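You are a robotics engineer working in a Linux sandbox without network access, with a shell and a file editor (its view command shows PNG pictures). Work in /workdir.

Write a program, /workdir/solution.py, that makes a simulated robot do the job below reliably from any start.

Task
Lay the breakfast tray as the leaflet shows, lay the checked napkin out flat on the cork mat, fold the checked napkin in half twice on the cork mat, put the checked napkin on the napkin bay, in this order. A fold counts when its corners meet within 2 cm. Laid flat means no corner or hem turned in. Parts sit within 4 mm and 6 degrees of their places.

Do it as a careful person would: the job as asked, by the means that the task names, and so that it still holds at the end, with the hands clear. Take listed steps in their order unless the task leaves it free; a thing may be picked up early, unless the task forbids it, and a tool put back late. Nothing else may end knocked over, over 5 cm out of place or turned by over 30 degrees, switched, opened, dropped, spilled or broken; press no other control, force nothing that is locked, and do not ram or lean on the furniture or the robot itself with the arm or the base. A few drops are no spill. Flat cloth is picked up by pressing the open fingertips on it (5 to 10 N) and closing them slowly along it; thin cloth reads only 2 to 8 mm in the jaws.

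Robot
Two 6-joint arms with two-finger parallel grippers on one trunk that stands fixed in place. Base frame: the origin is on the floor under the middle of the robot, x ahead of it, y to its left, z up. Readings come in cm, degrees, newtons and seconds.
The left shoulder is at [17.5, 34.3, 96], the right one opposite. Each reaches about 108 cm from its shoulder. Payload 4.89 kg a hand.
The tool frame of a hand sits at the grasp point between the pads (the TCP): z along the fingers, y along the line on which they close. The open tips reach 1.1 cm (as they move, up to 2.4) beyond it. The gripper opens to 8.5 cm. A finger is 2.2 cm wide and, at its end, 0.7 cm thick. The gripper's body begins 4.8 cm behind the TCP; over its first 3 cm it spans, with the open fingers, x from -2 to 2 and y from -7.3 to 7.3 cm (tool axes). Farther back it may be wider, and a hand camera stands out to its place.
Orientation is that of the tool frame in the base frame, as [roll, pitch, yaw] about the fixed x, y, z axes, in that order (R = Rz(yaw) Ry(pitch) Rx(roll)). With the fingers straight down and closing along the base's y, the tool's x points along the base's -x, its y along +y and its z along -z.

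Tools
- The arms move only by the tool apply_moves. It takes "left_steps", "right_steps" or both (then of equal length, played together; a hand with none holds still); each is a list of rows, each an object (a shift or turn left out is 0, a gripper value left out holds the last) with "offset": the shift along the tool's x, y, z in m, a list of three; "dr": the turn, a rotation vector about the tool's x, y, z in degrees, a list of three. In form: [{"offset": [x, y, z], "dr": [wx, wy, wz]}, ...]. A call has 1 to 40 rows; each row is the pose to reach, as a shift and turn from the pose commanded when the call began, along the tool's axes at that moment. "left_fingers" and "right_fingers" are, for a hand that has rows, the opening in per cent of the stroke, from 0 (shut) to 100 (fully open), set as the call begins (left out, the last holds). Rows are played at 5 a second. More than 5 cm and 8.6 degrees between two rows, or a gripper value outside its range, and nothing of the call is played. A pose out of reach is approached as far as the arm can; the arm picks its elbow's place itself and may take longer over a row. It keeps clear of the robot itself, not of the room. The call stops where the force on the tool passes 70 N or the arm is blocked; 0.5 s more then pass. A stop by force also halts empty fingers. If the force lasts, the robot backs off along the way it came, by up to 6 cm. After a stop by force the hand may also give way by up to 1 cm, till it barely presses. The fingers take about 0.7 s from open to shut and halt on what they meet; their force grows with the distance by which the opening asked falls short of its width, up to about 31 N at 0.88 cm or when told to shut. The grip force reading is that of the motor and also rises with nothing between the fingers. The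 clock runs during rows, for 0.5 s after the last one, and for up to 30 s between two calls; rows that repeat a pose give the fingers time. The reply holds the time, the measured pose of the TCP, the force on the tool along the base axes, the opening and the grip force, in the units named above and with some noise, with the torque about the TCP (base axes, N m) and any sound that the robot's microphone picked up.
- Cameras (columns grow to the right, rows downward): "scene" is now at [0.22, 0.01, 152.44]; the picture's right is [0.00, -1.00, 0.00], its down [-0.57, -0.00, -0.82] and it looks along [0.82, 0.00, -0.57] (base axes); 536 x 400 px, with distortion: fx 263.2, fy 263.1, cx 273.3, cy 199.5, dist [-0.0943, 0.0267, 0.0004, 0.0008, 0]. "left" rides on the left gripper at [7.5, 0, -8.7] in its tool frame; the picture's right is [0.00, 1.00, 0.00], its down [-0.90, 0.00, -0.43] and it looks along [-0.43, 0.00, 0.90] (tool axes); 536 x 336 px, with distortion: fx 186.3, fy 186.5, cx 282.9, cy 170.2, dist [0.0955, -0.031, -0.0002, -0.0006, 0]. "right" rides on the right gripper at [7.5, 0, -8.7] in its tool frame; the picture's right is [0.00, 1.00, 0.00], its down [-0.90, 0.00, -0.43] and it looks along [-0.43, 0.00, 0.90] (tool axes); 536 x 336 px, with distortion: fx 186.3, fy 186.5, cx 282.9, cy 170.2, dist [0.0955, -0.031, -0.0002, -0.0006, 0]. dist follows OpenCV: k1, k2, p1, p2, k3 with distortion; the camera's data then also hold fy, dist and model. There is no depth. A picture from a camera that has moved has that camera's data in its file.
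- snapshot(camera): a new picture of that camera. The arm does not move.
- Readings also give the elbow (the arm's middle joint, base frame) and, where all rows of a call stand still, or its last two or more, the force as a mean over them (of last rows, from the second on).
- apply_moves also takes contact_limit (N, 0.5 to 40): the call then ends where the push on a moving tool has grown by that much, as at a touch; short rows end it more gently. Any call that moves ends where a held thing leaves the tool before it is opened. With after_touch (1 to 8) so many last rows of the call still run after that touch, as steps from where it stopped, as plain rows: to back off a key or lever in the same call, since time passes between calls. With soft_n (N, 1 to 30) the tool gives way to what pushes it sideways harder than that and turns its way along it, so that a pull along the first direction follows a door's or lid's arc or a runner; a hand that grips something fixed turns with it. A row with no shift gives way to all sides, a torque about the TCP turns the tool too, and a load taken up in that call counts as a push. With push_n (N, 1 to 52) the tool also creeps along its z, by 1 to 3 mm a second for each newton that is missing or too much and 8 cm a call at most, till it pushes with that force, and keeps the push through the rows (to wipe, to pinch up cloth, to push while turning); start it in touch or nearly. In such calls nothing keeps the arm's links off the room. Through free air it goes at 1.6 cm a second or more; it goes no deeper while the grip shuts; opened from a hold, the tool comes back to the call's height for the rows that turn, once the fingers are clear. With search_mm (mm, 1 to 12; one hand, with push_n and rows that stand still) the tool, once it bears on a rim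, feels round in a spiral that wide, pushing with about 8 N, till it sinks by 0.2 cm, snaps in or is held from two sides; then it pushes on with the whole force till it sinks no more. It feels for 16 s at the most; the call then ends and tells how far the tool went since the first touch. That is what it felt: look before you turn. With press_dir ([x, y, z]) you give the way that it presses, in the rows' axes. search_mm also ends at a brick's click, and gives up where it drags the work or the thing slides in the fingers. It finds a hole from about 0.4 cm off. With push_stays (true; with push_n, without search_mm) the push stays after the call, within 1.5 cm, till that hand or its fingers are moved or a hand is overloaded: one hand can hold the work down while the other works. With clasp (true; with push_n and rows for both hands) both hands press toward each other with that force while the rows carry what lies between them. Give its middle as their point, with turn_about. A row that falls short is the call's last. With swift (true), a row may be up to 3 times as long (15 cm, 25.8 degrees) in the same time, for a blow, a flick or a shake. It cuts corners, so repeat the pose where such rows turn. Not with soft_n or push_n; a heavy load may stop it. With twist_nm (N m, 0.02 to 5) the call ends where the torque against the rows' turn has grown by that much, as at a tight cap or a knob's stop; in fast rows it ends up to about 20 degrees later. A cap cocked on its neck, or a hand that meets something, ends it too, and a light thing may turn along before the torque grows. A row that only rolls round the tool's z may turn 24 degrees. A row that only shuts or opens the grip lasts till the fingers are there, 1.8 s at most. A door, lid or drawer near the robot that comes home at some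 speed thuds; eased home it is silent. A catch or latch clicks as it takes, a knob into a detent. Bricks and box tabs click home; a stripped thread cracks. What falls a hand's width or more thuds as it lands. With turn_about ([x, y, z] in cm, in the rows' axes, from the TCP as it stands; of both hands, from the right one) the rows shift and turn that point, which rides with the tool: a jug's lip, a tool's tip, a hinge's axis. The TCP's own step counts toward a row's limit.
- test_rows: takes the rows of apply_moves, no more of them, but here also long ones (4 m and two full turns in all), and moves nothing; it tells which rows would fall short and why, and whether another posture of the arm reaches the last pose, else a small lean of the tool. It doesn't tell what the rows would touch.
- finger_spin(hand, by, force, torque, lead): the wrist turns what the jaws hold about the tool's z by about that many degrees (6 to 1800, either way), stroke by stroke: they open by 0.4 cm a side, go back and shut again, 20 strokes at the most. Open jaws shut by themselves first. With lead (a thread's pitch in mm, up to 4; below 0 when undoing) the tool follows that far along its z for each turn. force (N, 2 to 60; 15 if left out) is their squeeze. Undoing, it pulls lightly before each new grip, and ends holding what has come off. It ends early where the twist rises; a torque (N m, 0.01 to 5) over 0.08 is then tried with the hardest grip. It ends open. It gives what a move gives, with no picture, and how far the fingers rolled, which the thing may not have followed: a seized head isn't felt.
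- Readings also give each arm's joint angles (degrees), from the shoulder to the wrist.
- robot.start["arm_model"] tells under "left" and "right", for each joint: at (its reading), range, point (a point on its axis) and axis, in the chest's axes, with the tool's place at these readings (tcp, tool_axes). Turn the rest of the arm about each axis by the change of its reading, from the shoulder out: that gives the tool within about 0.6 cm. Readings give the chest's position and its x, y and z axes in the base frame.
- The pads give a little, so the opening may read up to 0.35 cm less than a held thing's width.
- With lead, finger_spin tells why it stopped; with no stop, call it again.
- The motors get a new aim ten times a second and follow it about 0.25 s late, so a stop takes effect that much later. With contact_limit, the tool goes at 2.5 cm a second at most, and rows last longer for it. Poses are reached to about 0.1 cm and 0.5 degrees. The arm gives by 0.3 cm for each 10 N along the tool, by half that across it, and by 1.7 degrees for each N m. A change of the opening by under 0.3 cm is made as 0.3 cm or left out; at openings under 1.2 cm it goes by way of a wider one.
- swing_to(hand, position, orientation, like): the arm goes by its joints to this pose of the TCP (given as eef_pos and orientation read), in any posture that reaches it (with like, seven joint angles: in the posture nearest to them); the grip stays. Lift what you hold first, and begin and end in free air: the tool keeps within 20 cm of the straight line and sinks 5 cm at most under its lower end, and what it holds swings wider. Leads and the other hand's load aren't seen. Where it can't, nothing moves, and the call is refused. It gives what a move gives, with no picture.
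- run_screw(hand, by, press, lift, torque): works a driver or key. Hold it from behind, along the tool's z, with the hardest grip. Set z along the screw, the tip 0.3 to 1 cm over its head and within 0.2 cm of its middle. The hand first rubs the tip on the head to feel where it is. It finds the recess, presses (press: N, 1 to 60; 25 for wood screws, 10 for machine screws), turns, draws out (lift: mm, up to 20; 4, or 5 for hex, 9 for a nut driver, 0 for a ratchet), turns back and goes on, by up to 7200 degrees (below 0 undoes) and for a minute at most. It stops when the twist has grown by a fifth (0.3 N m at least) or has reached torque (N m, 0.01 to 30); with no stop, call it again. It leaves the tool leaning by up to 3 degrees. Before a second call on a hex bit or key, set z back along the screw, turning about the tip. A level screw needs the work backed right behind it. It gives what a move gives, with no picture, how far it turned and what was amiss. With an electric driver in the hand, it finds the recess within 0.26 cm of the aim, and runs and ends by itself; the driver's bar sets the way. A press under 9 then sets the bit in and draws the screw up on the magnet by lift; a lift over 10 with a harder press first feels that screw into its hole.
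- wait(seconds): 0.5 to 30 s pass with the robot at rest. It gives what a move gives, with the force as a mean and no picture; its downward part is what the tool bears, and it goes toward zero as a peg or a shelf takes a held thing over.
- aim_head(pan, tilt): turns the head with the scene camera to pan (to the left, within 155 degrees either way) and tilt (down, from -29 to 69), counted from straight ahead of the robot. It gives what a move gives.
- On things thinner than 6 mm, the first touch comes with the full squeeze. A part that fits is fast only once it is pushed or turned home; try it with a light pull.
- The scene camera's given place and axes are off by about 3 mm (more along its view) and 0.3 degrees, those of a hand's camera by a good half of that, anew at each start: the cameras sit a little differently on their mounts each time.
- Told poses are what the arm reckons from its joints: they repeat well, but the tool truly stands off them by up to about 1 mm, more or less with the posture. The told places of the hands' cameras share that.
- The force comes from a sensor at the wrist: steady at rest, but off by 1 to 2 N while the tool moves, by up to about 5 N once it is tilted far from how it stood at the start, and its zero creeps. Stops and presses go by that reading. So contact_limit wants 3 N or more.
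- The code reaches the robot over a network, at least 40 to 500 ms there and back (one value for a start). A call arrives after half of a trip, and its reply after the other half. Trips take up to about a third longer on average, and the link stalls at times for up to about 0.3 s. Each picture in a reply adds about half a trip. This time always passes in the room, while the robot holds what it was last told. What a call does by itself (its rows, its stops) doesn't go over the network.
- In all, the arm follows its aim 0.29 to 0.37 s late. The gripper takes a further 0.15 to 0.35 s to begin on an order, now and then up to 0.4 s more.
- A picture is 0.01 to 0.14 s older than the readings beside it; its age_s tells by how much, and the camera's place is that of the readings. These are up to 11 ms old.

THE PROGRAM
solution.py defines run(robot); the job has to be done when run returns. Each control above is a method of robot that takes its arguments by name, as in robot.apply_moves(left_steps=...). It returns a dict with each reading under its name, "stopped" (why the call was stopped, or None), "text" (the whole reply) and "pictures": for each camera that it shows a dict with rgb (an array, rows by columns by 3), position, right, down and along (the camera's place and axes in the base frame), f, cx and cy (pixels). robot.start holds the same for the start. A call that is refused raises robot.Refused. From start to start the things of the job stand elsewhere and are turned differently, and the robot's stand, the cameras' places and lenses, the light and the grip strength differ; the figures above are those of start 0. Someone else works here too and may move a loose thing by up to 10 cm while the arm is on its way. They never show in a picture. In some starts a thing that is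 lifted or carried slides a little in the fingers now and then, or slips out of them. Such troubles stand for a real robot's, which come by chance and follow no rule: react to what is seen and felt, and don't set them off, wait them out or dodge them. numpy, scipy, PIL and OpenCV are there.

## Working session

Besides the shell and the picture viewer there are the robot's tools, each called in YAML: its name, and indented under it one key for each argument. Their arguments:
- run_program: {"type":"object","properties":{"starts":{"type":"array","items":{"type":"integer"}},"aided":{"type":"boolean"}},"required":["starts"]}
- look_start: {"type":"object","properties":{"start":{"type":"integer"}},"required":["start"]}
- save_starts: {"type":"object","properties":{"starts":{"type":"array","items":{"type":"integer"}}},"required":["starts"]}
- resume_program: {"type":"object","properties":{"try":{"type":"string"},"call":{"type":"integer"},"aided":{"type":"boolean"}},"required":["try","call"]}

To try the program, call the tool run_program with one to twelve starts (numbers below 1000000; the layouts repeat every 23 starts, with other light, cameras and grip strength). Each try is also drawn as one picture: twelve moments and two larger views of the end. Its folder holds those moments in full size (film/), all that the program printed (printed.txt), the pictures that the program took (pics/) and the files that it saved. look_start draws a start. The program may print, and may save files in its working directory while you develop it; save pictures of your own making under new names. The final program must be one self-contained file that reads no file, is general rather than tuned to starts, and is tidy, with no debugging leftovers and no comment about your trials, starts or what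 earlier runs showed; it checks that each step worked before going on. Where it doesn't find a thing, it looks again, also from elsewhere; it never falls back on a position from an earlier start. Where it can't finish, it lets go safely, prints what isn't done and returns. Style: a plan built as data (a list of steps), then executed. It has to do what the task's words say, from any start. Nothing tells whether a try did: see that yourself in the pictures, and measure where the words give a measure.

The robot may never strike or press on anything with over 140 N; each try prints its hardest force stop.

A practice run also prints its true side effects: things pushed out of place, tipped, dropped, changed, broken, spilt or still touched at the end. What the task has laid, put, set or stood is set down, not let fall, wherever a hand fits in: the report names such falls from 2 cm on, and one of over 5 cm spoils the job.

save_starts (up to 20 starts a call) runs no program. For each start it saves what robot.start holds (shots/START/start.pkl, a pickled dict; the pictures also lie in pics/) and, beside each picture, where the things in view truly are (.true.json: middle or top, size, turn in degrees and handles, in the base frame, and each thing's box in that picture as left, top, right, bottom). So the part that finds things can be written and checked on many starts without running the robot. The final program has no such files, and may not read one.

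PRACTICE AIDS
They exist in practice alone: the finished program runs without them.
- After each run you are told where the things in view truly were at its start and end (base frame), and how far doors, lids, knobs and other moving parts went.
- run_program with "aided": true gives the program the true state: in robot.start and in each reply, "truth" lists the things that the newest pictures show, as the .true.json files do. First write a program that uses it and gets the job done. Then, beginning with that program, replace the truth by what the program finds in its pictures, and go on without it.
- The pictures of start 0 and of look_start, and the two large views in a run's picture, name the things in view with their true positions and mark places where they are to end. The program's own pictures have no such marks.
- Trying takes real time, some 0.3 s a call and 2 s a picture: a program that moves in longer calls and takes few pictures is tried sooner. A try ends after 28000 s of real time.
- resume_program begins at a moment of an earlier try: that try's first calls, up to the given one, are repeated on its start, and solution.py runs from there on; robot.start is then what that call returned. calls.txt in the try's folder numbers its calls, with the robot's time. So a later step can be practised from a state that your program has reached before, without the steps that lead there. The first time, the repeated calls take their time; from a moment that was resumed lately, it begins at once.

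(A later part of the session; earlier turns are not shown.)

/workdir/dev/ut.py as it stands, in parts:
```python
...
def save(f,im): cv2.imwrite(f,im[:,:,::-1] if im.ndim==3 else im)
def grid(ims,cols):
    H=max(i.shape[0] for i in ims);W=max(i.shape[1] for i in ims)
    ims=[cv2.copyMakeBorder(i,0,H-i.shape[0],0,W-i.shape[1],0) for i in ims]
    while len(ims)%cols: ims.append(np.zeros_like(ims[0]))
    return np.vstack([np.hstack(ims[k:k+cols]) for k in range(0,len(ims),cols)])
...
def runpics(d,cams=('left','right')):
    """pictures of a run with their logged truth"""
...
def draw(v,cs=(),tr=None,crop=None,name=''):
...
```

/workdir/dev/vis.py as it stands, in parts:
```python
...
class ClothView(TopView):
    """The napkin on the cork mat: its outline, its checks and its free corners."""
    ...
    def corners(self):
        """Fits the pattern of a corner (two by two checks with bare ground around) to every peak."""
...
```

```bash
cd /workdir/runs; cat 009_start0/log.txt | cut -c1-260 | head -60
```

```text
[2.9 c2] survey 187:  [[75.4,-9.8,74.1],[85.2,-18.0,74.3],[80.0,-14.5,78.3],[72.6,-2.9,74.1]] 0.19
[2.9 c2] corners [('P', [72.6, -2.8], np.float64(0.76)), ('R', [82.8, 1.4], np.float64(0.63)), ('W', [75.4, -10.1], np.float64(0.63)), ('W', [89.0, -14.6], np.float64(0.59)), ('P', [75.7, -13.4], np.float64(0.53))]
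[8.7 c6] aim right [72.58, -2.76] 0.75 [([72.71, -3.09], np.float64(0.84))]
[12.6 c8] pushed: r [74.1,-3.2,76.4,73.9,0.6,0.1] F[-0.2,-1.6,7.9] g3.49/1.0 [[75.4,-10.0,74.1],[85.2,-18.0,74.3],[80.0,-14.5,78.4],[72.6,-3.5,74.1]] 0.2
[16.0 c10] pinched: r [74.0,-3.2,77.6,73.9,0.0,0.1] F[-0.7,-0.1,-0.7] g0.15/30.9 [[75.1,-10.8,74.1],[85.3,-17.8,74.3],[80.0,-13.7,79.0],[73.8,-3.8,75.5]] 0.2
[23.4 c12] pulled: r [95.0,-21.8,79.0,45.3,1.7,0.9] F[-0.2,0.4,0.8] g0.15/30.9 [[67.4,-14.8,74.3],[60.7,-3.1,70.6],[75.3,-3.4,74.1],[94.7,-22.2,76.8]] 0.68
[26.3 c14] area 684.33 [('R', [63.7, -1.0], np.float64(0.78), 38), ('P', [65.3, -23.6], np.float64(0.7), 30), ('P', [62.0, -1.8], np.float64(0.42), 39), ('P', [98.5, -21.6], np.float64(0.37), 4), ('P', [95.4, -25.0], np.float64(0.33), 3)]
[26.3 c14] second left [80.2, 2.8] keeper right
[28.7 c16] aim left [80.2, 2.8] 0 []
[32.4 c18] pushed: l [79.8,1.6,76.5,-22.2,0.4,0.2] F[-0.1,0.2,7.1] g3.43/0.6 [[67.4,-14.8,74.3],[60.1,-3.0,70.9],[75.3,-3.4,74.1],[94.7,-22.2,76.8]] 0.68
[35.9 c20] pinched: l [79.7,1.6,77.8,-22.2,0.4,0.2] F[0.0,-0.3,-0.6] g0.2/31.1 [[68.0,-14.0,74.2],[59.7,-2.1,71.9],[76.1,-2.5,74.1],[94.7,-22.2,76.8]] 0.67
[40.4 c21] hung: l [56.1,4.6,108.7,-50.3,-0.2,-0.1] F[0.4,-0.5,0.3] g0.2/30.7 | r [56.0,-22.4,108.5,50.0,0.4,-0.0] F[-0.5,-0.3,-0.1] g0.15/31.5 [[52.0,-17.3,78.8],[56.5,12.1,87.4],[56.1,5.7,99.6],[55.7,-22.8,106.4]] 0.18
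[42.2 c22]    stop: stopped in row 3 (right hand): the force on the tool changed by as much as was asked; the commanded pose now l
[42.2 c22] taut: l [56.1,6.2,108.7,-50.2,-0.2,-0.3] F[0.1,-1.6,-0.2] g0.2/30.8 | r [56.0,-24.1,108.6,50.0,0.3,0.1] F[0.1,1.3,-0.2] g0.15/30.8 [[55.0,-16.7,80.4],[57.0,12.2,87.0],[56.0,5.1,100.3],[55.7,-24.5,106.5]] 0.13
[42.2 c22] width 29.51
[47.7 c23] laid: l [94.3,4.5,77.4,-50.0,9.1,-10.2] F[0.6,-0.8,0.1] g0.2/30.6 | r [93.7,-25.2,77.0,50.0,-0.2,-0.1] F[0.2,-0.2,0.2] g0.15/30.3 [[66.7,-17.9,74.1],[75.1,12.1,74.1],[88.9,3.0,74.1],[93.3,-25.7,74.9]] 0.81
[49.7 c24] opened: l [94.3,4.5,77.4,-50.0,9.1,-10.2] F[0.3,-0.5,0.0] g2.99/0.1 [[66.5,-18.0,74.1],[75.3,12.0,74.1],[89.0,2.7,74.1],[93.4,-25.7,74.9]] 0.82
[53.3 c27] area 806.62 [('P', [75.3, 11.9], np.float64(0.93), 41), ('W', [66.8, -17.9], np.float64(0.92), 28), ('P', [95.9, 5.5], np.float64(0.62), 31), ('P', [92.2, -26.8], np.float64(0.5), 2), ('P', [96.8, -0.3], np.float64(0.41), 25)]
[56.1 c28] opened: r [93.7,-25.2,77.0,50.0,-0.1,-0.2] F[0.5,-0.1,-0.4] g2.96/0.0 [[66.5,-18.0,74.1],[75.3,12.0,74.1],[89.0,2.7,74.1],[94.3,-25.1,75.3]] 0.83
[60.5 c31] survey 829:  [[66.5,-18.0,74.1],[75.3,12.0,74.1],[89.0,2.7,74.1],[94.5,-25.2,75.3]] 0.83
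[60.5 c31] corners [('P', [75.0, 12.0], np.float64(0.89)), ('W', [66.5, -18.0], np.float64(0.88)), ('P', [95.3, -26.8], np.float64(0.73)), ('P', [95.4, 6.1], np.float64(0.57))]
[66.4 c33] aim left [75.04, 12.0] 0.89 [([75.0, 11.78], np.float64(0.92))]
[66.4 c34] aim right [66.45, -17.95] 0.88 [([66.54, -17.98], np.float64(0.95))]
[70.5 c36] pushed: l [75.8,10.6,76.4,-152.5,0.5,-0.5] F[-0.7,-0.6,7.4] g3.49/1.1 | r [67.7,-17.4,76.4,118.5,0.4,-0.0] F[-1.4,-0.4,5.9] g3.4/0.6 [[66.5,-18.0,74.1],[75.3,12.0,74.1],[89.0,2.7,74.1],[94.5,-25.2,75.3]] 0.83
[74.2 c38]    stop: stopped in row 1 (right hand): the held thing left the tool; the commanded pose is now the measured one
[74.2 c38] pinched: l [75.7,10.6,77.7,-152.5,0.1,-0.3] F[-0.2,0.1,0.2] g0.15/30.8 | r [67.6,-17.3,77.6,118.5,0.4,-0.0] F[-0.3,-0.2,0.2] g0.0/23.7 [[66.5,-17.0,75.0],[75.9,10.7,75.3],[88.6,3.0,74.1],[94.0,-24.2,75.3]] 0.83
[76.4 c39] opened: l [75.7,10.6,77.7,-152.5,0.2,-0.4] F[0.0,-0.1,0.6] g2.96/0.1 | r [67.6,-17.3,77.6,118.5,0.4,-0.0] F[-0.1,-0.2,0.0] g2.99/0.0 [[66.5,-17.0,75.0],[75.2,11.7,74.1],[88.6,3.0,74.1],[94.0,-24.2,75.3]] 0.83
[83.1 c42] survey 829:  [[66.5,-17.0,75.0],[75.2,11.7,74.1],[88.6,3.0,74.1],[94.0,-24.2,75.3]] 0.83
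[83.1 c42] corners [('W', [66.0, -17.2], np.float64(0.77)), ('P', [94.8, -25.8], np.float64(0.72))]
[88.0 c46] aim right [94.89, -26.3] 0.77 [([94.09, -25.7], np.float64(0.6))]
[91.9 c48] pushed: r [93.6,-24.5,76.4,26.1,0.3,-0.1] F[0.1,0.3,7.0] g3.4/1.0 [[66.5,-17.0,75.0],[75.2,11.7,74.1],[88.6,3.0,74.1],[94.0,-24.1,75.3]] 0.83
[95.3 c50] pinched: r [93.6,-24.5,77.5,26.1,0.1,-0.0] F[0.3,-0.7,-0.3] g0.15/30.8 [[67.2,-18.2,75.0],[75.4,10.6,74.1],[88.9,2.7,74.1],[94.2,-24.2,76.0]] 0.82
[103.9 c52] pulled: r [94.9,-22.0,79.1,45.2,1.7,0.6] F[-0.4,-0.1,0.8] g0.15/30.7 [[68.4,-15.7,74.2],[60.8,-4.4,71.0],[74.9,-3.2,74.1],[95.5,-21.5,77.7]] 0.67
[106.9 c54] area 677.83 [('R', [63.8, -1.7], np.float64(0.79), 37), ('W', [62.1, -15.0], np.float64(0.78), 34), ('W', [62.6, -16.5], np.float64(0.7), 33), ('P', [66.6, -24.3], np.float64(0.65), 28), ('P', [62.0, -2.4], np.float64(0.46), 38)]
[106.9 c54] second left [80.0, 2.6] keeper right
[109.4 c56] aim left [80.0, 2.6] 0 []
[113.1 c58] pushed: l [79.4,1.5,76.5,-27.6,-0.0,-0.7] F[-1.0,0.9,8.3] g3.49/0.8 [[68.4,-15.7,74.2],[60.2,-4.3,71.3],[74.9,-3.1,74.1],[95.5,-21.5,77.6]] 0.67
[116.6 c60] pinched: l [79.4,1.4,77.7,-27.6,-0.0,-0.0] F[-0.1,-0.1,0.0] g0.2/30.9 [[69.2,-14.7,74.2],[60.1,-3.1,72.4],[75.3,-2.8,74.1],[95.5,-21.5,77.6]] 0.66
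[121.0 c61] hung: l [56.1,4.7,108.7,-49.9,-0.0,-0.1] F[0.0,0.2,-0.4] g0.2/30.3 | r [56.0,-22.5,108.5,50.0,0.2,-0.1] F[-0.3,-0.1,-0.2] g0.15/31.1 [[51.9,-17.0,79.9],[54.8,11.4,86.7],[55.4,5.9,99.6],[56.5,-22.0,107.1]] 0.16
[122.9 c62]    stop: stopped in row 3 (left hand): the force on the tool changed by as much as was asked; the commanded pose now li
[122.9 c62] taut: l [56.1,6.3,108.7,-49.9,-0.0,-0.3] F[-0.1,-1.9,-0.1] g0.2/30.9 | r [56.0,-24.2,108.6,49.9,0.1,-0.1] F[-0.1,2.0,0.3] g0.15/30.7 [[53.7,-16.6,81.4],[55.5,11.5,86.3],[56.7,5.8,100.3],[56.5,-23.7,107.1]] 0.13
[122.9 c62] width 29.79
[128.3 c63] laid: l [94.2,4.2,77.3,-49.8,9.1,-10.3] F[0.7,-0.1,0.5] g0.2/30.8 | r [93.9,-25.3,77.2,50.0,0.2,-0.1] F[-0.1,-0.3,0.1] g0.15/30.7 [[67.8,-18.3,75.0],[75.1,11.1,74.1],[88.4,3.4,74.1],[94.4,-24.8,75.7]] 0.79
[130.6 c64] opened: l [94.2,4.1,77.3,-50.0,9.0,-10.6] F[0.3,-0.3,0.2] g2.99/0.0 [[67.8,-18.3,75.0],[75.2,11.1,74.1],[88.5,3.4,74.1],[94.4,-24.8,75.7]] 0.8
[134.2 c67] area 790.73 [('P', [75.4, 11.3], np.float64(0.91), 41), ('W', [67.9, -18.6], np.float64(0.81), 27), ('P', [92.5, -26.3], np.float64(0.54), 2), ('P', [96.5, -0.2], np.float64(0.48), 25), ('R', [97.1, -24.5], np.float64(0.39), 3)]
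[137.4 c68] opened: r [93.9,-25.3,77.2,50.0,0.2,-0.1] F[-0.2,-0.2,0.2] g2.96/0.1 [[67.8,-18.3,75.0],[75.2,11.1,74.1],[88.6,3.4,74.1],[95.1,-24.6,75.7]] 0.8
[141.8 c71] survey 805:  [[67.8,-18.3,75.0],[75.2,11.1,74.1],[88.6,3.4,74.1],[95.6,-24.7,75.3]] 0.8
[141.8 c71] corners [('P', [75.1, 11.7], np.float64(0.85)), ('W', [67.6, -18.6], np.float64(0.73)), ('P', [96.4, -26.3], np.float64(0.68)), ('P', [96.6, 3.4], np.float64(0.67))]
[147.0 c75] aim right [75.55, 11.68] 0.76 [([75.08, 11.29], np.float64(0.91))]
[150.9 c77] pushed: r [75.8,10.2,76.4,21.2,-0.0,0.0] F[-1.7,-0.3,7.7] g3.43/0.6 [[67.8,-18.3,75.0],[75.2,11.1,74.1],[88.6,3.4,74.1],[95.6,-24.7,75.3]] 0.8
[154.4 c79] pinched: r [75.8,10.1,77.6,21.7,0.0,-0.1] F[-0.3,-0.1,-0.2] g0.2/30.9 [[67.0,-16.8,75.0],[75.8,10.1,75.1],[88.1,4.3,74.1],[94.9,-23.4,75.3]] 0.8
[162.1 c81] pulled: r [94.8,-22.0,79.0,44.9,1.8,0.8] F[-1.2,0.6,-0.1] g0.2/31.0 [[69.4,-13.0,74.6],[94.9,-22.0,76.5],[74.2,-6.1,74.1],[83.1,-17.8,74.5]] 0.4
[164.9 c83] area 414.43 [('R', [74.3, -6.0], np.float64(0.75), 26), ('P', [78.2, -0.3], np.float64(0.72), 27), ('W', [67.3, -18.0], np.float64(0.63), 28), ('W', [67.5, -11.0], np.float64(0.63), 29), ('R', [94.9, -25.1], np.float64(0.37), 3)]
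[164.9 c83] second left [74.35, -5.96] keeper left
[168.1 c85] aim left [74.35, -5.96] 0.75 [([74.24, -6.11], np.float64(0.81))]
[172.4 c87] pushed: l [75.6,-6.0,76.5,-80.0,0.2,-0.2] F[-0.3,1.1,7.4] g3.49/0.9 [[69.4,-13.0,74.6],[94.9,-22.0,76.4],[74.0,-6.1,74.1],[83.1,-17.8,74.5]] 0.4
[175.8 c89] pinched: l [75.5,-6.0,77.8,-79.9,0.3,-0.1] F[1.2,-0.9,-0.4] g0.15/30.9 [[68.7,-14.6,74.6],[94.9,-22.0,76.4],[75.5,-5.7,75.3],[83.1,-18.0,74.5]] 0.39
[180.3 c90] hung: l [56.2,2.9,108.7,-50.1,-0.1,0.1] F[0.1,-0.4,0.0] g0.15/30.7 | r [56.1,-20.9,108.6,49.8,0.1,-0.2] F[-0.5,0.0,0.3] g0.2/30.5 [[52.0,-25.9,79.9],[56.1,-20.9,106.1],[56.0,3.1,106.2],[57.8,2.5,77.0]] 0.12
[182.3 c91]    stop: stopped in row 4 (right hand): the force on the tool changed by as much as was asked; the commanded pose now l
[182.3 c91] taut: l [56.0,4.9,108.7,-50.1,-0.1,-0.1] F[0.6,-2.5,-0.4] g0.15/30.5 | r [56.1,-22.9,108.6,49.8,0.1,-0.1] F[-0.3,2.5,0.2] g0.2/30.2 [[52.8,-26.0,80.0],[56.1,-22.9,106.1],[55.9,5.0,106.2],[57.6,1.8,77.4]] 0.11
```

```bash
cd /workdir/dev; cat > viewrun.py <<'EOF'
"""viewrun.py out cols scale dirs... : top views of the non-close-up pictures"""
from ut import *
out,cols,sc=sys.argv[1],int(sys.argv[2]),float(sys.argv[3]); ims=[]
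for d in sys.argv[4:]:
    d,*rng=d.split(':'); lo,hi=(int(x) for x in rng) if rng else (0,9999)
    for p in runpics('/workdir/runs/'+d):
        if p.pos[2]<98 or not lo<=p.t['n']<=hi: continue
        v=ClothView(p,p.M,p.M[:2]+[-4,-1],24)
        ims.append(draw(v,v.corners(),p.T.get('checked napkin',{}).get('own_corners'),None,f"s{p.start} c{p.t['n']} {p.t['cam'][0]} {v.area:.0f}"))
save(out,cv2.resize(grid(ims,cols),None,fx=sc,fy=sc,interpolation=cv2.INTER_AREA)); print(len(ims))
EOF
python3 viewrun.py ../tmp/a.png 7 0.5 009_start7 009_start13; grep -h "survey\|second\|width\|stop:.*left the\|trouble\|SHORT\|sides" ../runs/009_start7/log.txt | cut -c1-150
```

```text
39
[3.0 c2] survey 186:  [[86.8,-18.8,74.1],[96.8,-26.9,74.4],[91.0,-24.7,77.2],[86.3,-8.1,74.1]] 0.18
[29.9 c14] second left [75.0, -9.4] keeper right
[45.8 c22] width 32.12
[64.5 c31] survey 761:  [[68.1,-26.3,74.1],[80.7,2.1,74.1],[86.6,-10.3,74.1],[95.2,-37.4,75.4]] 0.77
[78.2 c38]    stop: stopped in row 1 (right hand): the held thing left the tool; the commanded pose is now the measured one
[87.4 c42] survey 769:  [[68.4,-25.1,75.2],[80.4,2.6,74.1],[86.5,-10.1,74.1],[94.3,-36.5,75.3]] 0.76
[112.5 c54] second left [66.43, -19.06] keeper left
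[127.7 c62] width 30.58
[140.0 c67] second right [70.55, -10.01] keeper left
[155.9 c75] width 24.44
[167.6 c80] survey 757:  [[95.5,-32.9,75.2],[65.0,-29.5,74.1],[69.3,-14.9,74.1],[99.4,-9.9,74.0]] 0.76
[186.3 c89] width 19.18
[198.0 c94] survey 773:  [[65.1,-30.2,74.1],[94.3,-29.3,75.0],[94.1,-16.4,74.5],[65.4,-8.4,75.0]] 0.78
[222.8 c106] second left [70.31, -15.08] keeper left
[237.6 c114] width 27.17
[255.2 c123] survey 680:  [[77.3,-1.0,74.1],[74.2,-31.4,75.5],[88.8,-35.7,74.3],[88.1,-5.2,75.3]] 0.67
[275.1 c132] width 26.9
```

View /workdir/tmp/a.png

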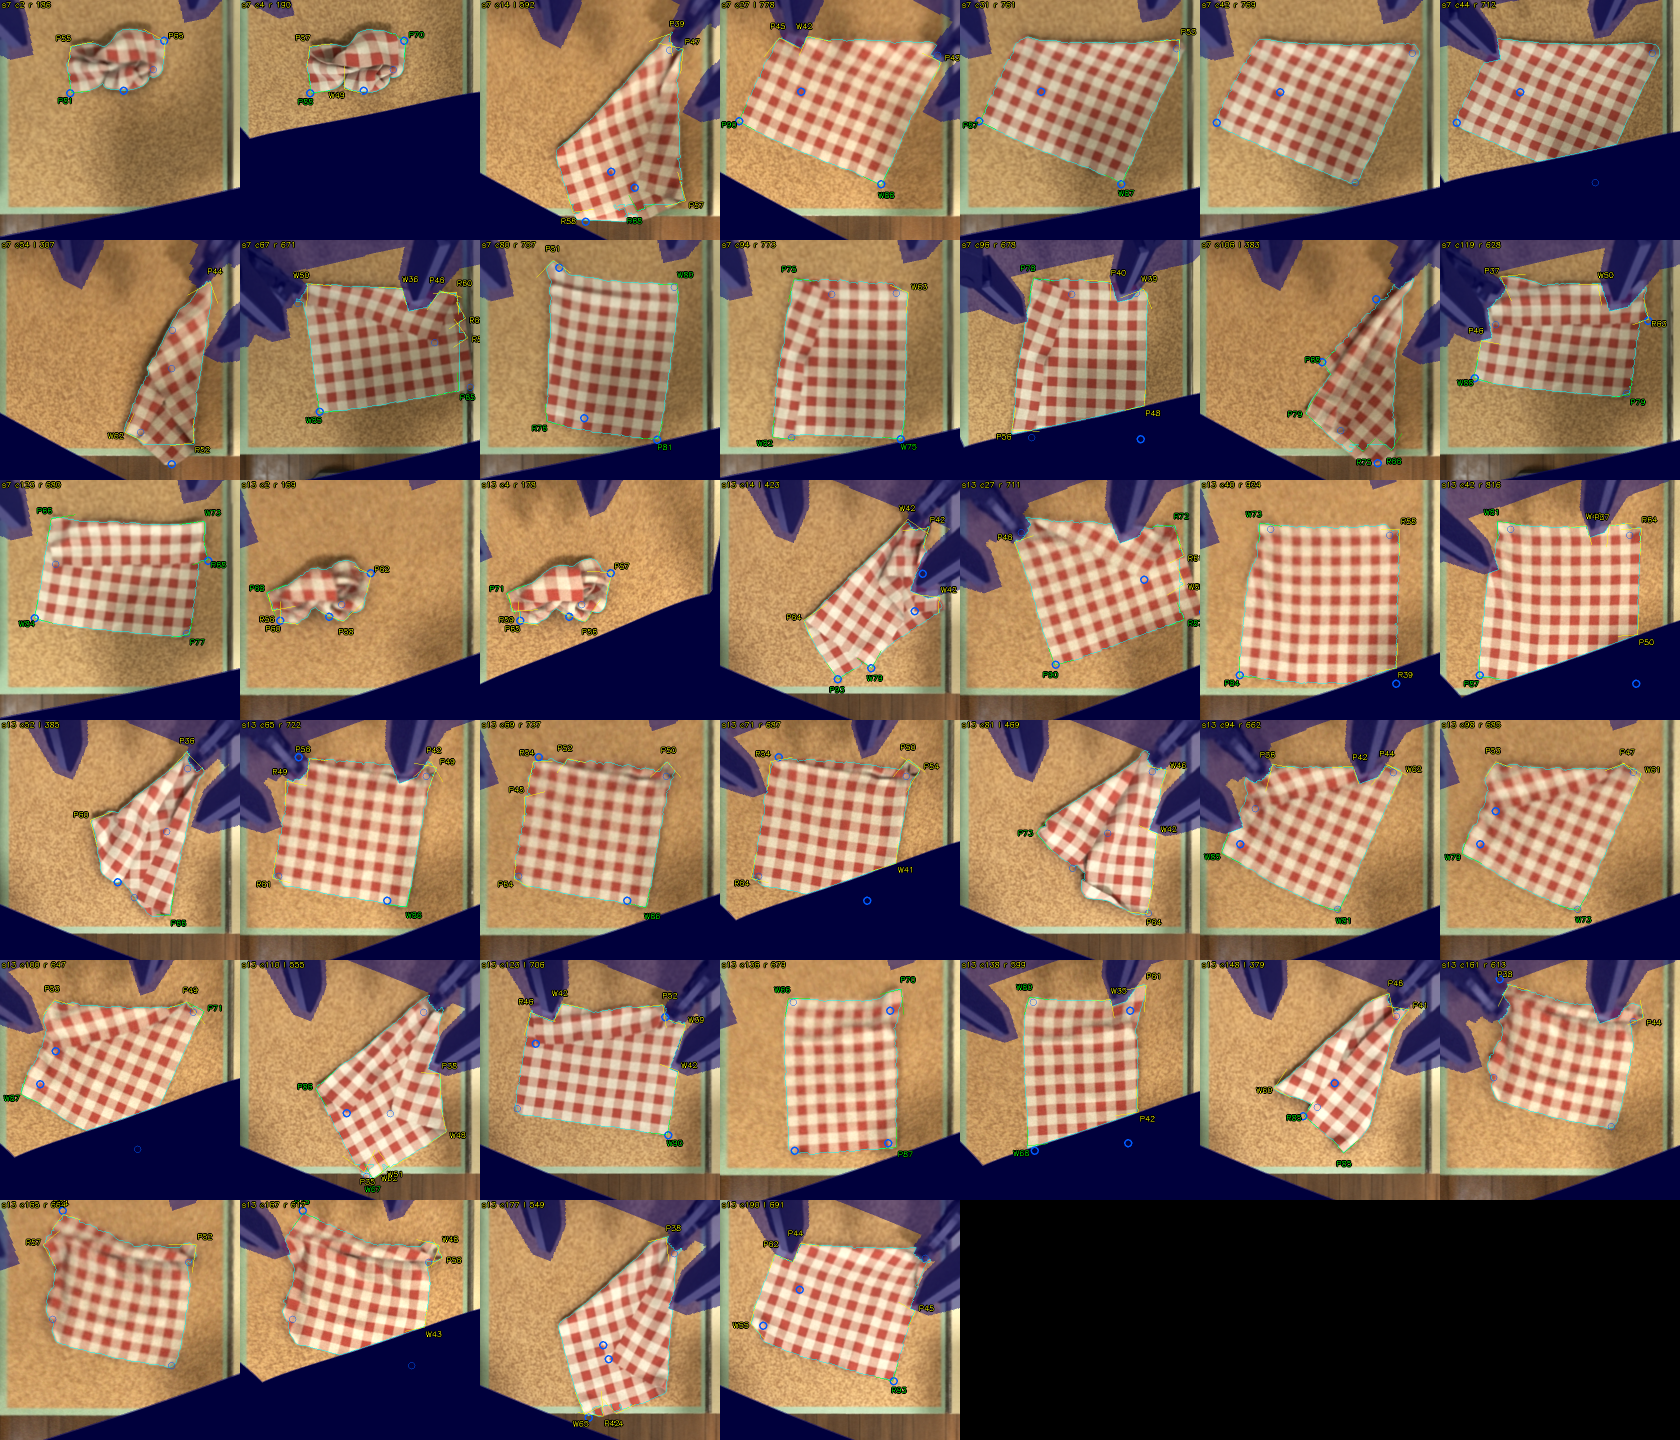

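```bash
cd /workdir; ls; cat dev/mk.sh; wc -l dev/*.py; cat dev/base.py
```

```text
__pycache__
dev
pics
runs
shots
solution.py
start0
tmp
#!/bin/bash
cd /workdir/dev
cat "$@" > /workdir/solution.py
python3 -m py_compile /workdir/solution.py
  225 dev/base.py
  232 dev/cloth.py
   23 dev/e1.py
   25 dev/e2.py
   27 dev/e3.py
   24 dev/e4.py
    8 dev/e5.py
   36 dev/ex.py
   19 dev/kin.py
   18 dev/sheet.py
   57 dev/ut.py
   10 dev/viewrun.py
  114 dev/vis.py
  818 total
import numpy as np
import cv2
from scipy import ndimage, optimize
from scipy.spatial.transform import Rotation as Rot

# Lengths are in cm, angles in degrees, places in the base frame.
HANDS = ("left", "right")
SIDE = {"left": 1.0, "right": -1.0}
UP = np.array([0.0, 0.0, 1.0])
ARM_BASE, ARM_OFFSET, WRIST_LINK, HAND_LINK, ARM_REACH = np.array([6.0, 42.0, 96.0]), 13.4, 10.0, 24.2, 80.3
STROKE, CAMERA = 8.5, np.array([7.5, 0.0, -8.7])
FINGERS_DOWN = np.diag([-1.0, 1.0, -1.0])


class Trouble(Exception):
    """A step did not work."""


# ---------------------------------------------------------------- geometry

def unit(deg):
    return np.stack([np.cos(np.radians(deg)), np.sin(np.radians(deg))], -1)


def heading(v):
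    return float(np.degrees(np.arctan2(v[1], v[0])))


def wrap(angle, about=0.0, period=360.0):
    return (angle - about + period / 2) % period - period / 2 + about


def length(v):
    return np.linalg.norm(v, axis=-1)


def ramp(v, lo, hi):
    return np.clip((v - lo) / (hi - lo), 0, 1)


def pose(place, yaw=0.0, lean=(0.0, 0.0)):
    """A pose is [x, y, z, yaw, lean x, lean y]: fingers down, turned by yaw, then tipped toward lean."""
    return np.r_[place, yaw, lean].astype(float)


def axes(q):
    return (Rot.from_rotvec([q[5], -q[4], 0], degrees=True) * Rot.from_euler("z", q[3], degrees=True)).as_matrix() @ FINGERS_DOWN


def moved(q, by):
    return q + np.r_[by, np.zeros(6 - len(by))]


def radial(hand, p):
    """Heading from an arm's base to a point."""
    return heading([p[0] - ARM_BASE[0], p[1] - SIDE[hand] * ARM_BASE[1]])


def reaches(hand, q, limit=ARM_REACH):
    z = axes(q)[:, 2]
    wrist = q[:3] - HAND_LINK * z - ARM_BASE * [1, SIDE[hand], 1]
    pan = heading(wrist) + SIDE[hand] * np.degrees(np.arcsin(min(1.0, ARM_OFFSET / length(wrist[:2]))))
    across = np.r_[unit(pan + 90), 0]
    link = np.cross(z, across)
    wrist = wrist - WRIST_LINK * link / length(link)
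    return length(wrist - across * (wrist @ across)) < limit and abs(q[3] - pan) < 165


def leaning(hand, place, yaw, level_tips=False, most=70):
    """The most upright pose that the arm reaches there, or None; level_tips keeps both tips at one height."""
    way = radial(hand, place)
    if level_tips:
        way = wrap(yaw, way, 180)
    poses = (pose(place, yaw, tilt * unit(way)) for tilt in np.arange(0, most + 1, 2.0))
    return next((q for q in poses if reaches(hand, q)), None)


def tip_reach(gap):
    """How far the fingertips stand out beyond the TCP."""
    return 2.4 - 1.3 * (gap / STROKE) ** 2.5


# ---------------------------------------------------------------- cameras

class Picture:
    def __init__(self, data, hands=()):
        self.rgb = np.ascontiguousarray(data["rgb"], np.uint8)
        self.pos = np.array(data["position"], float)
        u, _, vt = np.linalg.svd(np.array([data["right"], data["down"], data["along"]], float))
        self.R = u @ vt
        self.K = np.array([[data["f"], 0, data["cx"]], [0, data.get("fy", data["f"]), data["cy"]], [0, 0, 1.0]])
        self.dist = np.array(data.get("dist", np.zeros(5)), float)
        self.free = np.zeros(self.rgb.shape[:2], np.uint8)
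        self.free[2:-2, 2:-2] = 1
        for q, gap in hands:
            self.blank_hand(q[:3], axes(q), gap)

    def project(self, points):
        c = (np.asarray(points, float) - self.pos) @ self.R.T
        x, y = (c[..., k] / np.maximum(c[..., 2], 1e-3) for k in (0, 1))
        r2 = x * x + y * y
        k1, k2, p1, p2, k3 = self.dist
        gain = 1 + r2 * (k1 + r2 * (k2 + r2 * k3))
        u = x * gain + 2 * p1 * x * y + p2 * (r2 + 2 * x * x)
        v = y * gain + p1 * (r2 + 2 * y * y) + 2 * p2 * x * y
        pixels = np.stack([u * self.K[0, 0] + self.K[0, 2], v * self.K[1, 1] + self.K[1, 2]], -1)
        pixels[r2 > 3.0] = -1e3
        return pixels

    def blank_hand(self, p, r, gap):
        """Marks the pixels that a gripper covers."""
        def block(*levels):
            return np.array([[s * x, y, z] for x, y0, y1, z in levels for s in (-1, 1) for y in (y0, y1)])
        g, tip = gap / 2, tip_reach(gap) + 0.2
        finger = [block((1.3, g - 0.2, g + 1.0, tip), (1.4, g - 0.2, g + 2.0, tip - 4.0)),
                  block((2.1, g + 0.2, g + 3.2, tip - 3.6), (2.1, 0.6, 5.0 + 0.6 * g, -6.5), (2.1, 0.6, 5.5, -9.0))]
        blocks = finger + [f * [1, -1, 1] for f in finger] + [block((3.6, -4.5, 4.5, -5.2), (4.0, -4.5, 4.5, -9.0))]
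        if length(self.pos - p - r @ CAMERA) > 1.5:
            blocks.append(block((7.5, -5, 5, -7.0), (7.5, -5, 5, -30.0)) + [2.5, 0, 0])
        mix = np.linspace(0, 1, 7)[:, None, None, None]
        for b in blocks:
            pixels = self.project(p + (b[:, None] * mix + b[None] * (1 - mix)).reshape(-1, 3) @ r.T)
            pixels = pixels[pixels[:, 0] > -999]
            if len(pixels) > 2:
                cv2.fillConvexPoly(self.free, cv2.convexHull(pixels.astype(np.int32)), 0)


# ---------------------------------------------------------------- motion

class Body:
    """The robot, moved by poses in the base frame."""

    def __init__(self, robot):
        self.robot, self.last = robot, dict(robot.start)
        self.yaw = {hand: 0.0 for hand in HANDS}

    def call(self, control, **args):
        try:
            self.last.update(getattr(self.robot, control)(**args))
        except self.robot.Refused as refusal:
            raise Trouble(f"{control} was refused: {refusal}") from None

    def at(self, hand):
        r = Rot.from_euler("xyz", self.last[hand + "_orientation"], degrees=True).as_matrix()
        lean = np.degrees(np.arccos(np.clip(-r[2, 2], -1, 1))) * unit(heading(r[:, 2]))
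        turn = axes(pose(np.zeros(3), 0, lean)).T @ r
        self.yaw[hand] = wrap(-heading(turn[:, 0]), self.yaw[hand])
        return pose(self.last[hand + "_eef_pos"], self.yaw[hand], lean)

    def gap(self, hand):
        return self.last[hand + "_finger_gap"]

    def force(self, hand):
        return np.array(self.last[hand + "_ft_force"], float)

    def snap(self, camera):
        self.call("snapshot", camera=camera)
        return Picture(self.last["pictures"][camera], [(self.at(h), self.gap(h)) for h in HANDS])

    def play(self, rows, gaps=None, **options):
        """Plays up to 40 poses for each hand in rows."""
        for hand, poses in rows.items():
            q0 = self.at(hand)
            r0 = axes(q0)
            options[hand + "_steps"] = [
                {"offset": (r0.T @ (q[:3] - q0[:3]) / 100).tolist(),
                 "dr": Rot.from_matrix(r0.T @ axes(q)).as_rotvec(degrees=True).tolist()} for q in poses]
            if gaps and hand in gaps:
                options[hand + "_fingers"] = float(np.clip(100 * gaps[hand] / STROKE, 0, 100))
            self.yaw[hand] = (q0[3] + poses[-1][3]) / 2
        self.call("apply_moves", **options)
        return self.last["stopped"]

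    def go(self, ways, gaps=None, step=4.5, rest=0, **options):
        """Moves hands together through their lists of poses; returns why the move was stopped, or None."""
        ways = {h: np.atleast_2d(w) for h, w in ways.items()}
        rows = {h: [self.at(h)] for h in ways}
        for leg in range(max(len(w) for w in ways.values())):
            ends = {h: (rows[h][-1], w[min(leg, len(w) - 1)]) for h, w in ways.items()}
            n = int(np.ceil(max(max(length(b[:3] - a[:3]) / step, length(b[3:] - a[3:]) / 7.5, 1e-3)
                                for a, b in ends.values())))
            for h, (a, b) in ends.items():
                rows[h] += [a + (b - a) * k / n for k in range(1, n + 1)]
        rows = {h: r[1:] + r[-1:] * rest for h, r in rows.items()}
        for first in range(0, len(next(iter(rows.values()))), 38):
            part = {h: r[first:first + 38] for h, r in rows.items()}
            if self.play(part, gaps if first == 0 else None, **options):
                return self.last["stopped"]
            if "push_n" not in options and any(length(self.at(h)[:3] - r[-1][:3]) > 0.9 for h, r in part.items()):
                return "the arm fell short"
        return None

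    def move(self, ways, gaps=None, **options):
        """Like go, for moves that nothing should stop."""
        stop = self.go(ways, gaps, **options)
        if stop:
            raise Trouble(stop)

    def stay(self, hands, gap=None, rows=2, **options):
        gaps = None if gap is None else {h: gap for h in hands}
        return self.play({h: [self.at(h)] * rows for h in hands}, gaps, **options)

    def raise_to(self, hands, z):
        low = {h: moved(self.at(h), (z - self.at(h)[2]) * UP) for h in hands if self.at(h)[2] < z - 0.5}
        return self.go({h: within_reach(h, q) for h, q in low.items()}) if low else None


def within_reach(hand, q):
    """The pose, leaned further if the arm needs that."""
    way = unit(radial(hand, q))
    for extra in np.arange(0, 60, 2.0):
        if reaches(hand, q + np.r_[0, 0, 0, 0, extra * way]):
            return q + np.r_[0, 0, 0, 0, extra * way]
    raise Trouble(f"the {hand} arm does not reach {q[:3].round()}")


def view_pose(hand, target, distance, yaw=None, least=-10):
    """A pose from which the hand's camera sees the target clear of the fingers, from as steeply as it can."""
    yaw = 0.7 * radial(hand, target) if yaw is None else yaw
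    for tilt in np.arange(least, 50, 2.0):
        q = pose(target, yaw, tilt * unit(yaw))
        q[:3] -= distance * axes(pose(target, yaw, (tilt + 9.5) * unit(yaw)))[:, 2] + axes(q) @ CAMERA
        if reaches(hand, q):
            break
    return q
```

```bash
cd /workdir; cat dev/vis.py; cat dev/ex.py; cat dev/e5.py
```

```text
# ---------------------------------------------------------------- seeing the napkin

TABLE_Z, MAT_HALF, NAPKIN, CHECK = 74.0, 21.5, 30.0, 2.5


class TopView:
    """A picture redrawn as a map of a level plane: rows along x, columns along y."""

    def __init__(self, pic, centre, half, z=TABLE_Z, res=0.1):
        self.pic, self.res, self.origin = pic, res, np.asarray(centre, float)[:2] - half
        steps = np.arange(0, 2 * half, res)
        self.xy = self.origin + np.stack(np.meshgrid(steps, steps, indexing="ij"), -1)
        px = pic.project(np.dstack([self.xy, np.full(self.xy.shape[:2], z)])).astype(np.float32)
        self.rgb = cv2.remap(pic.rgb, px[..., 0], px[..., 1], cv2.INTER_LINEAR)
        self.seen = cv2.remap(pic.free, px[..., 0], px[..., 1], cv2.INTER_NEAREST) > 0
        log = np.log(cv2.GaussianBlur(self.rgb.astype(np.float32), (0, 0), 0.1 / res) + 5)
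        self.red, self.yellow, self.light = log[..., 0] - log[..., 1], log[..., 1] - log[..., 2], log.mean(-1)

    def at(self, layer, xy):
        ij = (np.asarray(xy) - self.origin) / self.res
        return ndimage.map_coordinates(layer, [ij[..., 0], ij[..., 1]], order=1, mode="nearest", output=float)

    def square(self, centre, half):
        return (np.abs(self.xy - np.asarray(centre)[:2]) < half).all(-1)

    def outline(self, mask):
        found = cv2.findContours(mask.astype(np.uint8), cv2.RETR_EXTERNAL, cv2.CHAIN_APPROX_NONE)[0]
        return self.origin + max(found, key=cv2.contourArea)[:, 0, ::-1] * self.res


class Corner:
    def __init__(self, tip, edges, kind, score, clean):
        self.tip, self.edges, self.kind, self.score, self.clean = tip, edges, kind, score, clean
        inward = (edges / np.linalg.norm(edges, axis=1, keepdims=True)).sum(0)
        self.inward = inward / np.linalg.norm(inward)


class ClothView(TopView):
    """The napkin on the cork mat: its outline, its checks and its free corners."""

    def __init__(self, pic, mat, centre=None, half=30.0, res=0.1):
        super().__init__(pic, mat if centre is None else centre, half, res=res)
        on_mat = self.square(mat, MAT_HALF - 0.5)
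        ground = on_mat & self.seen
        self.cloth = np.zeros_like(ground)
        self.area = 0.0
        if ground.sum() < 500:
            return
        cork = ground & (self.yellow > np.percentile(self.yellow[ground], 92) - 0.17)
        self.red -= np.median(self.red[cork])
        self.yellow -= np.median(self.yellow[cork])
        self.light -= np.median(self.light[cork])
        self.cover = np.where(on_mat, ramp(self.yellow, -0.08, -0.26),
                              ramp(self.yellow, -0.22, -0.31) * ramp(self.red, -0.42, -0.33))
        self.cover = np.maximum(self.cover, ramp(self.red, 0.25, 0.4) * (self.yellow < -0.05)) * self.seen
        solid = ndimage.binary_opening(self.cover > 0.5, iterations=int(round(0.2 / res)))
        labels, n = ndimage.label(solid)
        reds = ndimage.sum((self.red > 0.35) & self.square(mat, MAT_HALF + 1), labels, np.arange(1, n + 1)) * res ** 2
        if n and reds.max() > 1.0:
            near = ndimage.binary_dilation(labels == 1 + np.argmax(reds), iterations=int(round(0.3 / res)))
            self.cloth = ndimage.binary_fill_holes(near & (self.cover > 0.5))
            self.area = self.cloth.sum() * res ** 2
            self.middle = self.xy[self.cloth].mean(0)
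        inside = np.where(ndimage.binary_erosion(self.cloth), 1.0, self.cover * ndimage.binary_dilation(self.cloth))
        white, red = ramp(self.red, -0.07, -0.19), ramp(self.red, 0.15, 0.35)
        self.tones = [white * inside, (1 - white - red) * inside, red * inside]
        self.bare = np.where(self.seen, 1 - inside, 0.4)

    def peaks(self, span=1.5, widest=128.0):
        """Sharp points of the outline, each with the headings of its two sides."""
        if not self.area:
            return []
        line = ndimage.gaussian_filter1d(self.outline(self.cloth), 0.1 / self.res, axis=0, mode="wrap")
        k = int(span / self.res / 1.15)
        back, ahead = np.roll(line, k, 0) - line, np.roll(line, -k, 0) - line
        cos = (back * ahead).sum(1) / (np.linalg.norm(back, axis=1) * np.linalg.norm(ahead, axis=1) + 1e-9)
        cos[self.at(self.cloth.astype(float), line + (back + ahead) / 3) < 0.5] = -1
        best = (cos == ndimage.maximum_filter1d(cos, k + 1, mode="wrap")) & (cos > np.cos(np.radians(widest)))
        return [(line[i], heading(back[i]), heading(ahead[i])) for i in np.flatnonzero(best)]

    def corners(self):
        """Fits the pattern of a corner (two by two checks with bare ground around) to every peak."""
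        ticks = (np.arange(2)[:, None] + [0.15, 0.5, 0.85]).ravel()
        inner = np.stack(np.meshgrid(ticks, ticks), -1).reshape(-1, 2)
        rim = np.array([[s, t] for s in np.r_[-0.2, ticks] for t in (-0.14, -0.35)])
        outer = np.vstack([rim, rim[:, ::-1]])
        w_in, w_out = np.exp(-0.45 * inner.sum(1)), np.exp(-0.7 * outer.max(1))
        odd = inner.astype(int)
        patterns = [(odd[:, 0] ^ i) + (odd[:, 1] ^ j) for i in (0, 1) for j in (0, 1)]

        def rate(q):
            edges = CHECK * q[:, 4:6, None] * unit(q[:, 2:4])
            at_in, at_out = (q[:, None, :2] + pts @ edges for pts in (inner, outer))
            tones = np.stack([self.at(t, at_in) for t in self.tones])
            match = np.stack([tones[p, :, np.arange(len(p))].T @ w_in for p in patterns]) / w_in.sum()
            bare = self.at(self.bare, at_out) @ w_out / w_out.sum()
            skew = np.abs(np.cos(np.radians(q[:, 2] - q[:, 3])))
            strain = ((q[:, 4:6] - 1) ** 2).sum(1) + 0.6 * skew ** 2
            return match.max(0) * bare - 0.45 * strain, match.argmax(0), bare, edges

        rng = np.random.default_rng(0)
        found = []
        for tip, one, two in self.peaks():
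            q = np.r_[tip, one, two, 1, 1]
            for spread in (1, 1, 0.7, 0.5, 0.3, 0.2):
                tries = np.vstack([q, q + rng.normal(size=(90, 6)) * spread * [0.12, 0.12, 6, 6, 0.08, 0.08]])
                score, kind, bare, edges = rate(tries)
                i = np.argmax(score)
                q = tries[i]
            found.append(Corner(q[:2], edges[i], (0, 1, 1, 2)[kind[i]], score[i], bare[i]))
        found.sort(key=lambda c: -c.score)
        return [c for i, c in enumerate(found) if all(np.linalg.norm(c.tip - d.tip) > 1.5 for d in found[:i])]

import time, json, builtins, traceback
_LOG=open('log.txt','w')
_B=[None]
def log(*a):
    a=[np.round(x,2).tolist() if isinstance(x,(np.ndarray,float,np.floating)) else x for x in a]
    builtins.print(f"[{_B[0].last.get('t')} c{_B[0].n}]" if _B[0] else '',*a,file=_LOG,flush=True)
TRUTHS=[]
_init=Body.__init__
def init_log(self,robot):
    _init(self,robot); _B[0]=self; self.n=0; self.T={t['name']:t for t in robot.start.get('truth') or []}
Body.__init__=init_log
_call=Body.call
def call_log(self,c,**a):
    self.n+=1
    _call(self,c,**a)
    self.T.update({t['name']:t for t in self.last.get('truth') or []})
    if c!='snapshot' and self.last['stopped']: log('   stop:',self.last['stopped'][:110])
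Body.call=call_log
_snap=Body.snap
def snap_log(self,cam):
    p=_snap(self,cam)
    TRUTHS.append(dict(cam=cam,n=self.n,t=self.last.get('t'),truth=self.last.get('truth'),gap={h:self.gap(h) for h in HANDS},q={h:self.at(h).tolist() for h in HANDS}))
    json.dump(TRUTHS,open('truths.json','w'))
    return p
Body.snap=snap_log
_go=Body.go
def go_log(self,ways,*a,**k):
    r=_go(self,ways,*a,**k)
    if r=='the arm fell short': log('   SHORT',{h:(np.atleast_2d(w)[-1].round(1).tolist(),self.at(h).round(1).tolist()) for h,w in ways.items()},[l for l in self.last['text'].split('\n') if ':' not in l[:26]][:2])
    return r
Body.go=go_log
def rep(tag,hs=HANDS):
    b=_B[0]; n=b.T.get('checked napkin')
    s=' | '.join(f"{h[0]} {b.at(h).round(1).tolist()} F{b.last[h+'_ft_force']} g{b.gap(h)}/{b.last[h+'_grip_force']}".replace(', ',',') for h in hs)
    log(f"{tag}: {s}", str(n['own_corners']).replace(' ','')+f" {n['lies_open']}" if n else '')

def run(robot):
    b = Body(robot)
    M=np.array(b.T['napkin bay']['top'])+[8.4,-34.5,-0.6]
    w=NapkinWork(b,M)
    try:
        print(w.spread() is not None)
    except Exception: print(traceback.format_exc()[-600:])
```

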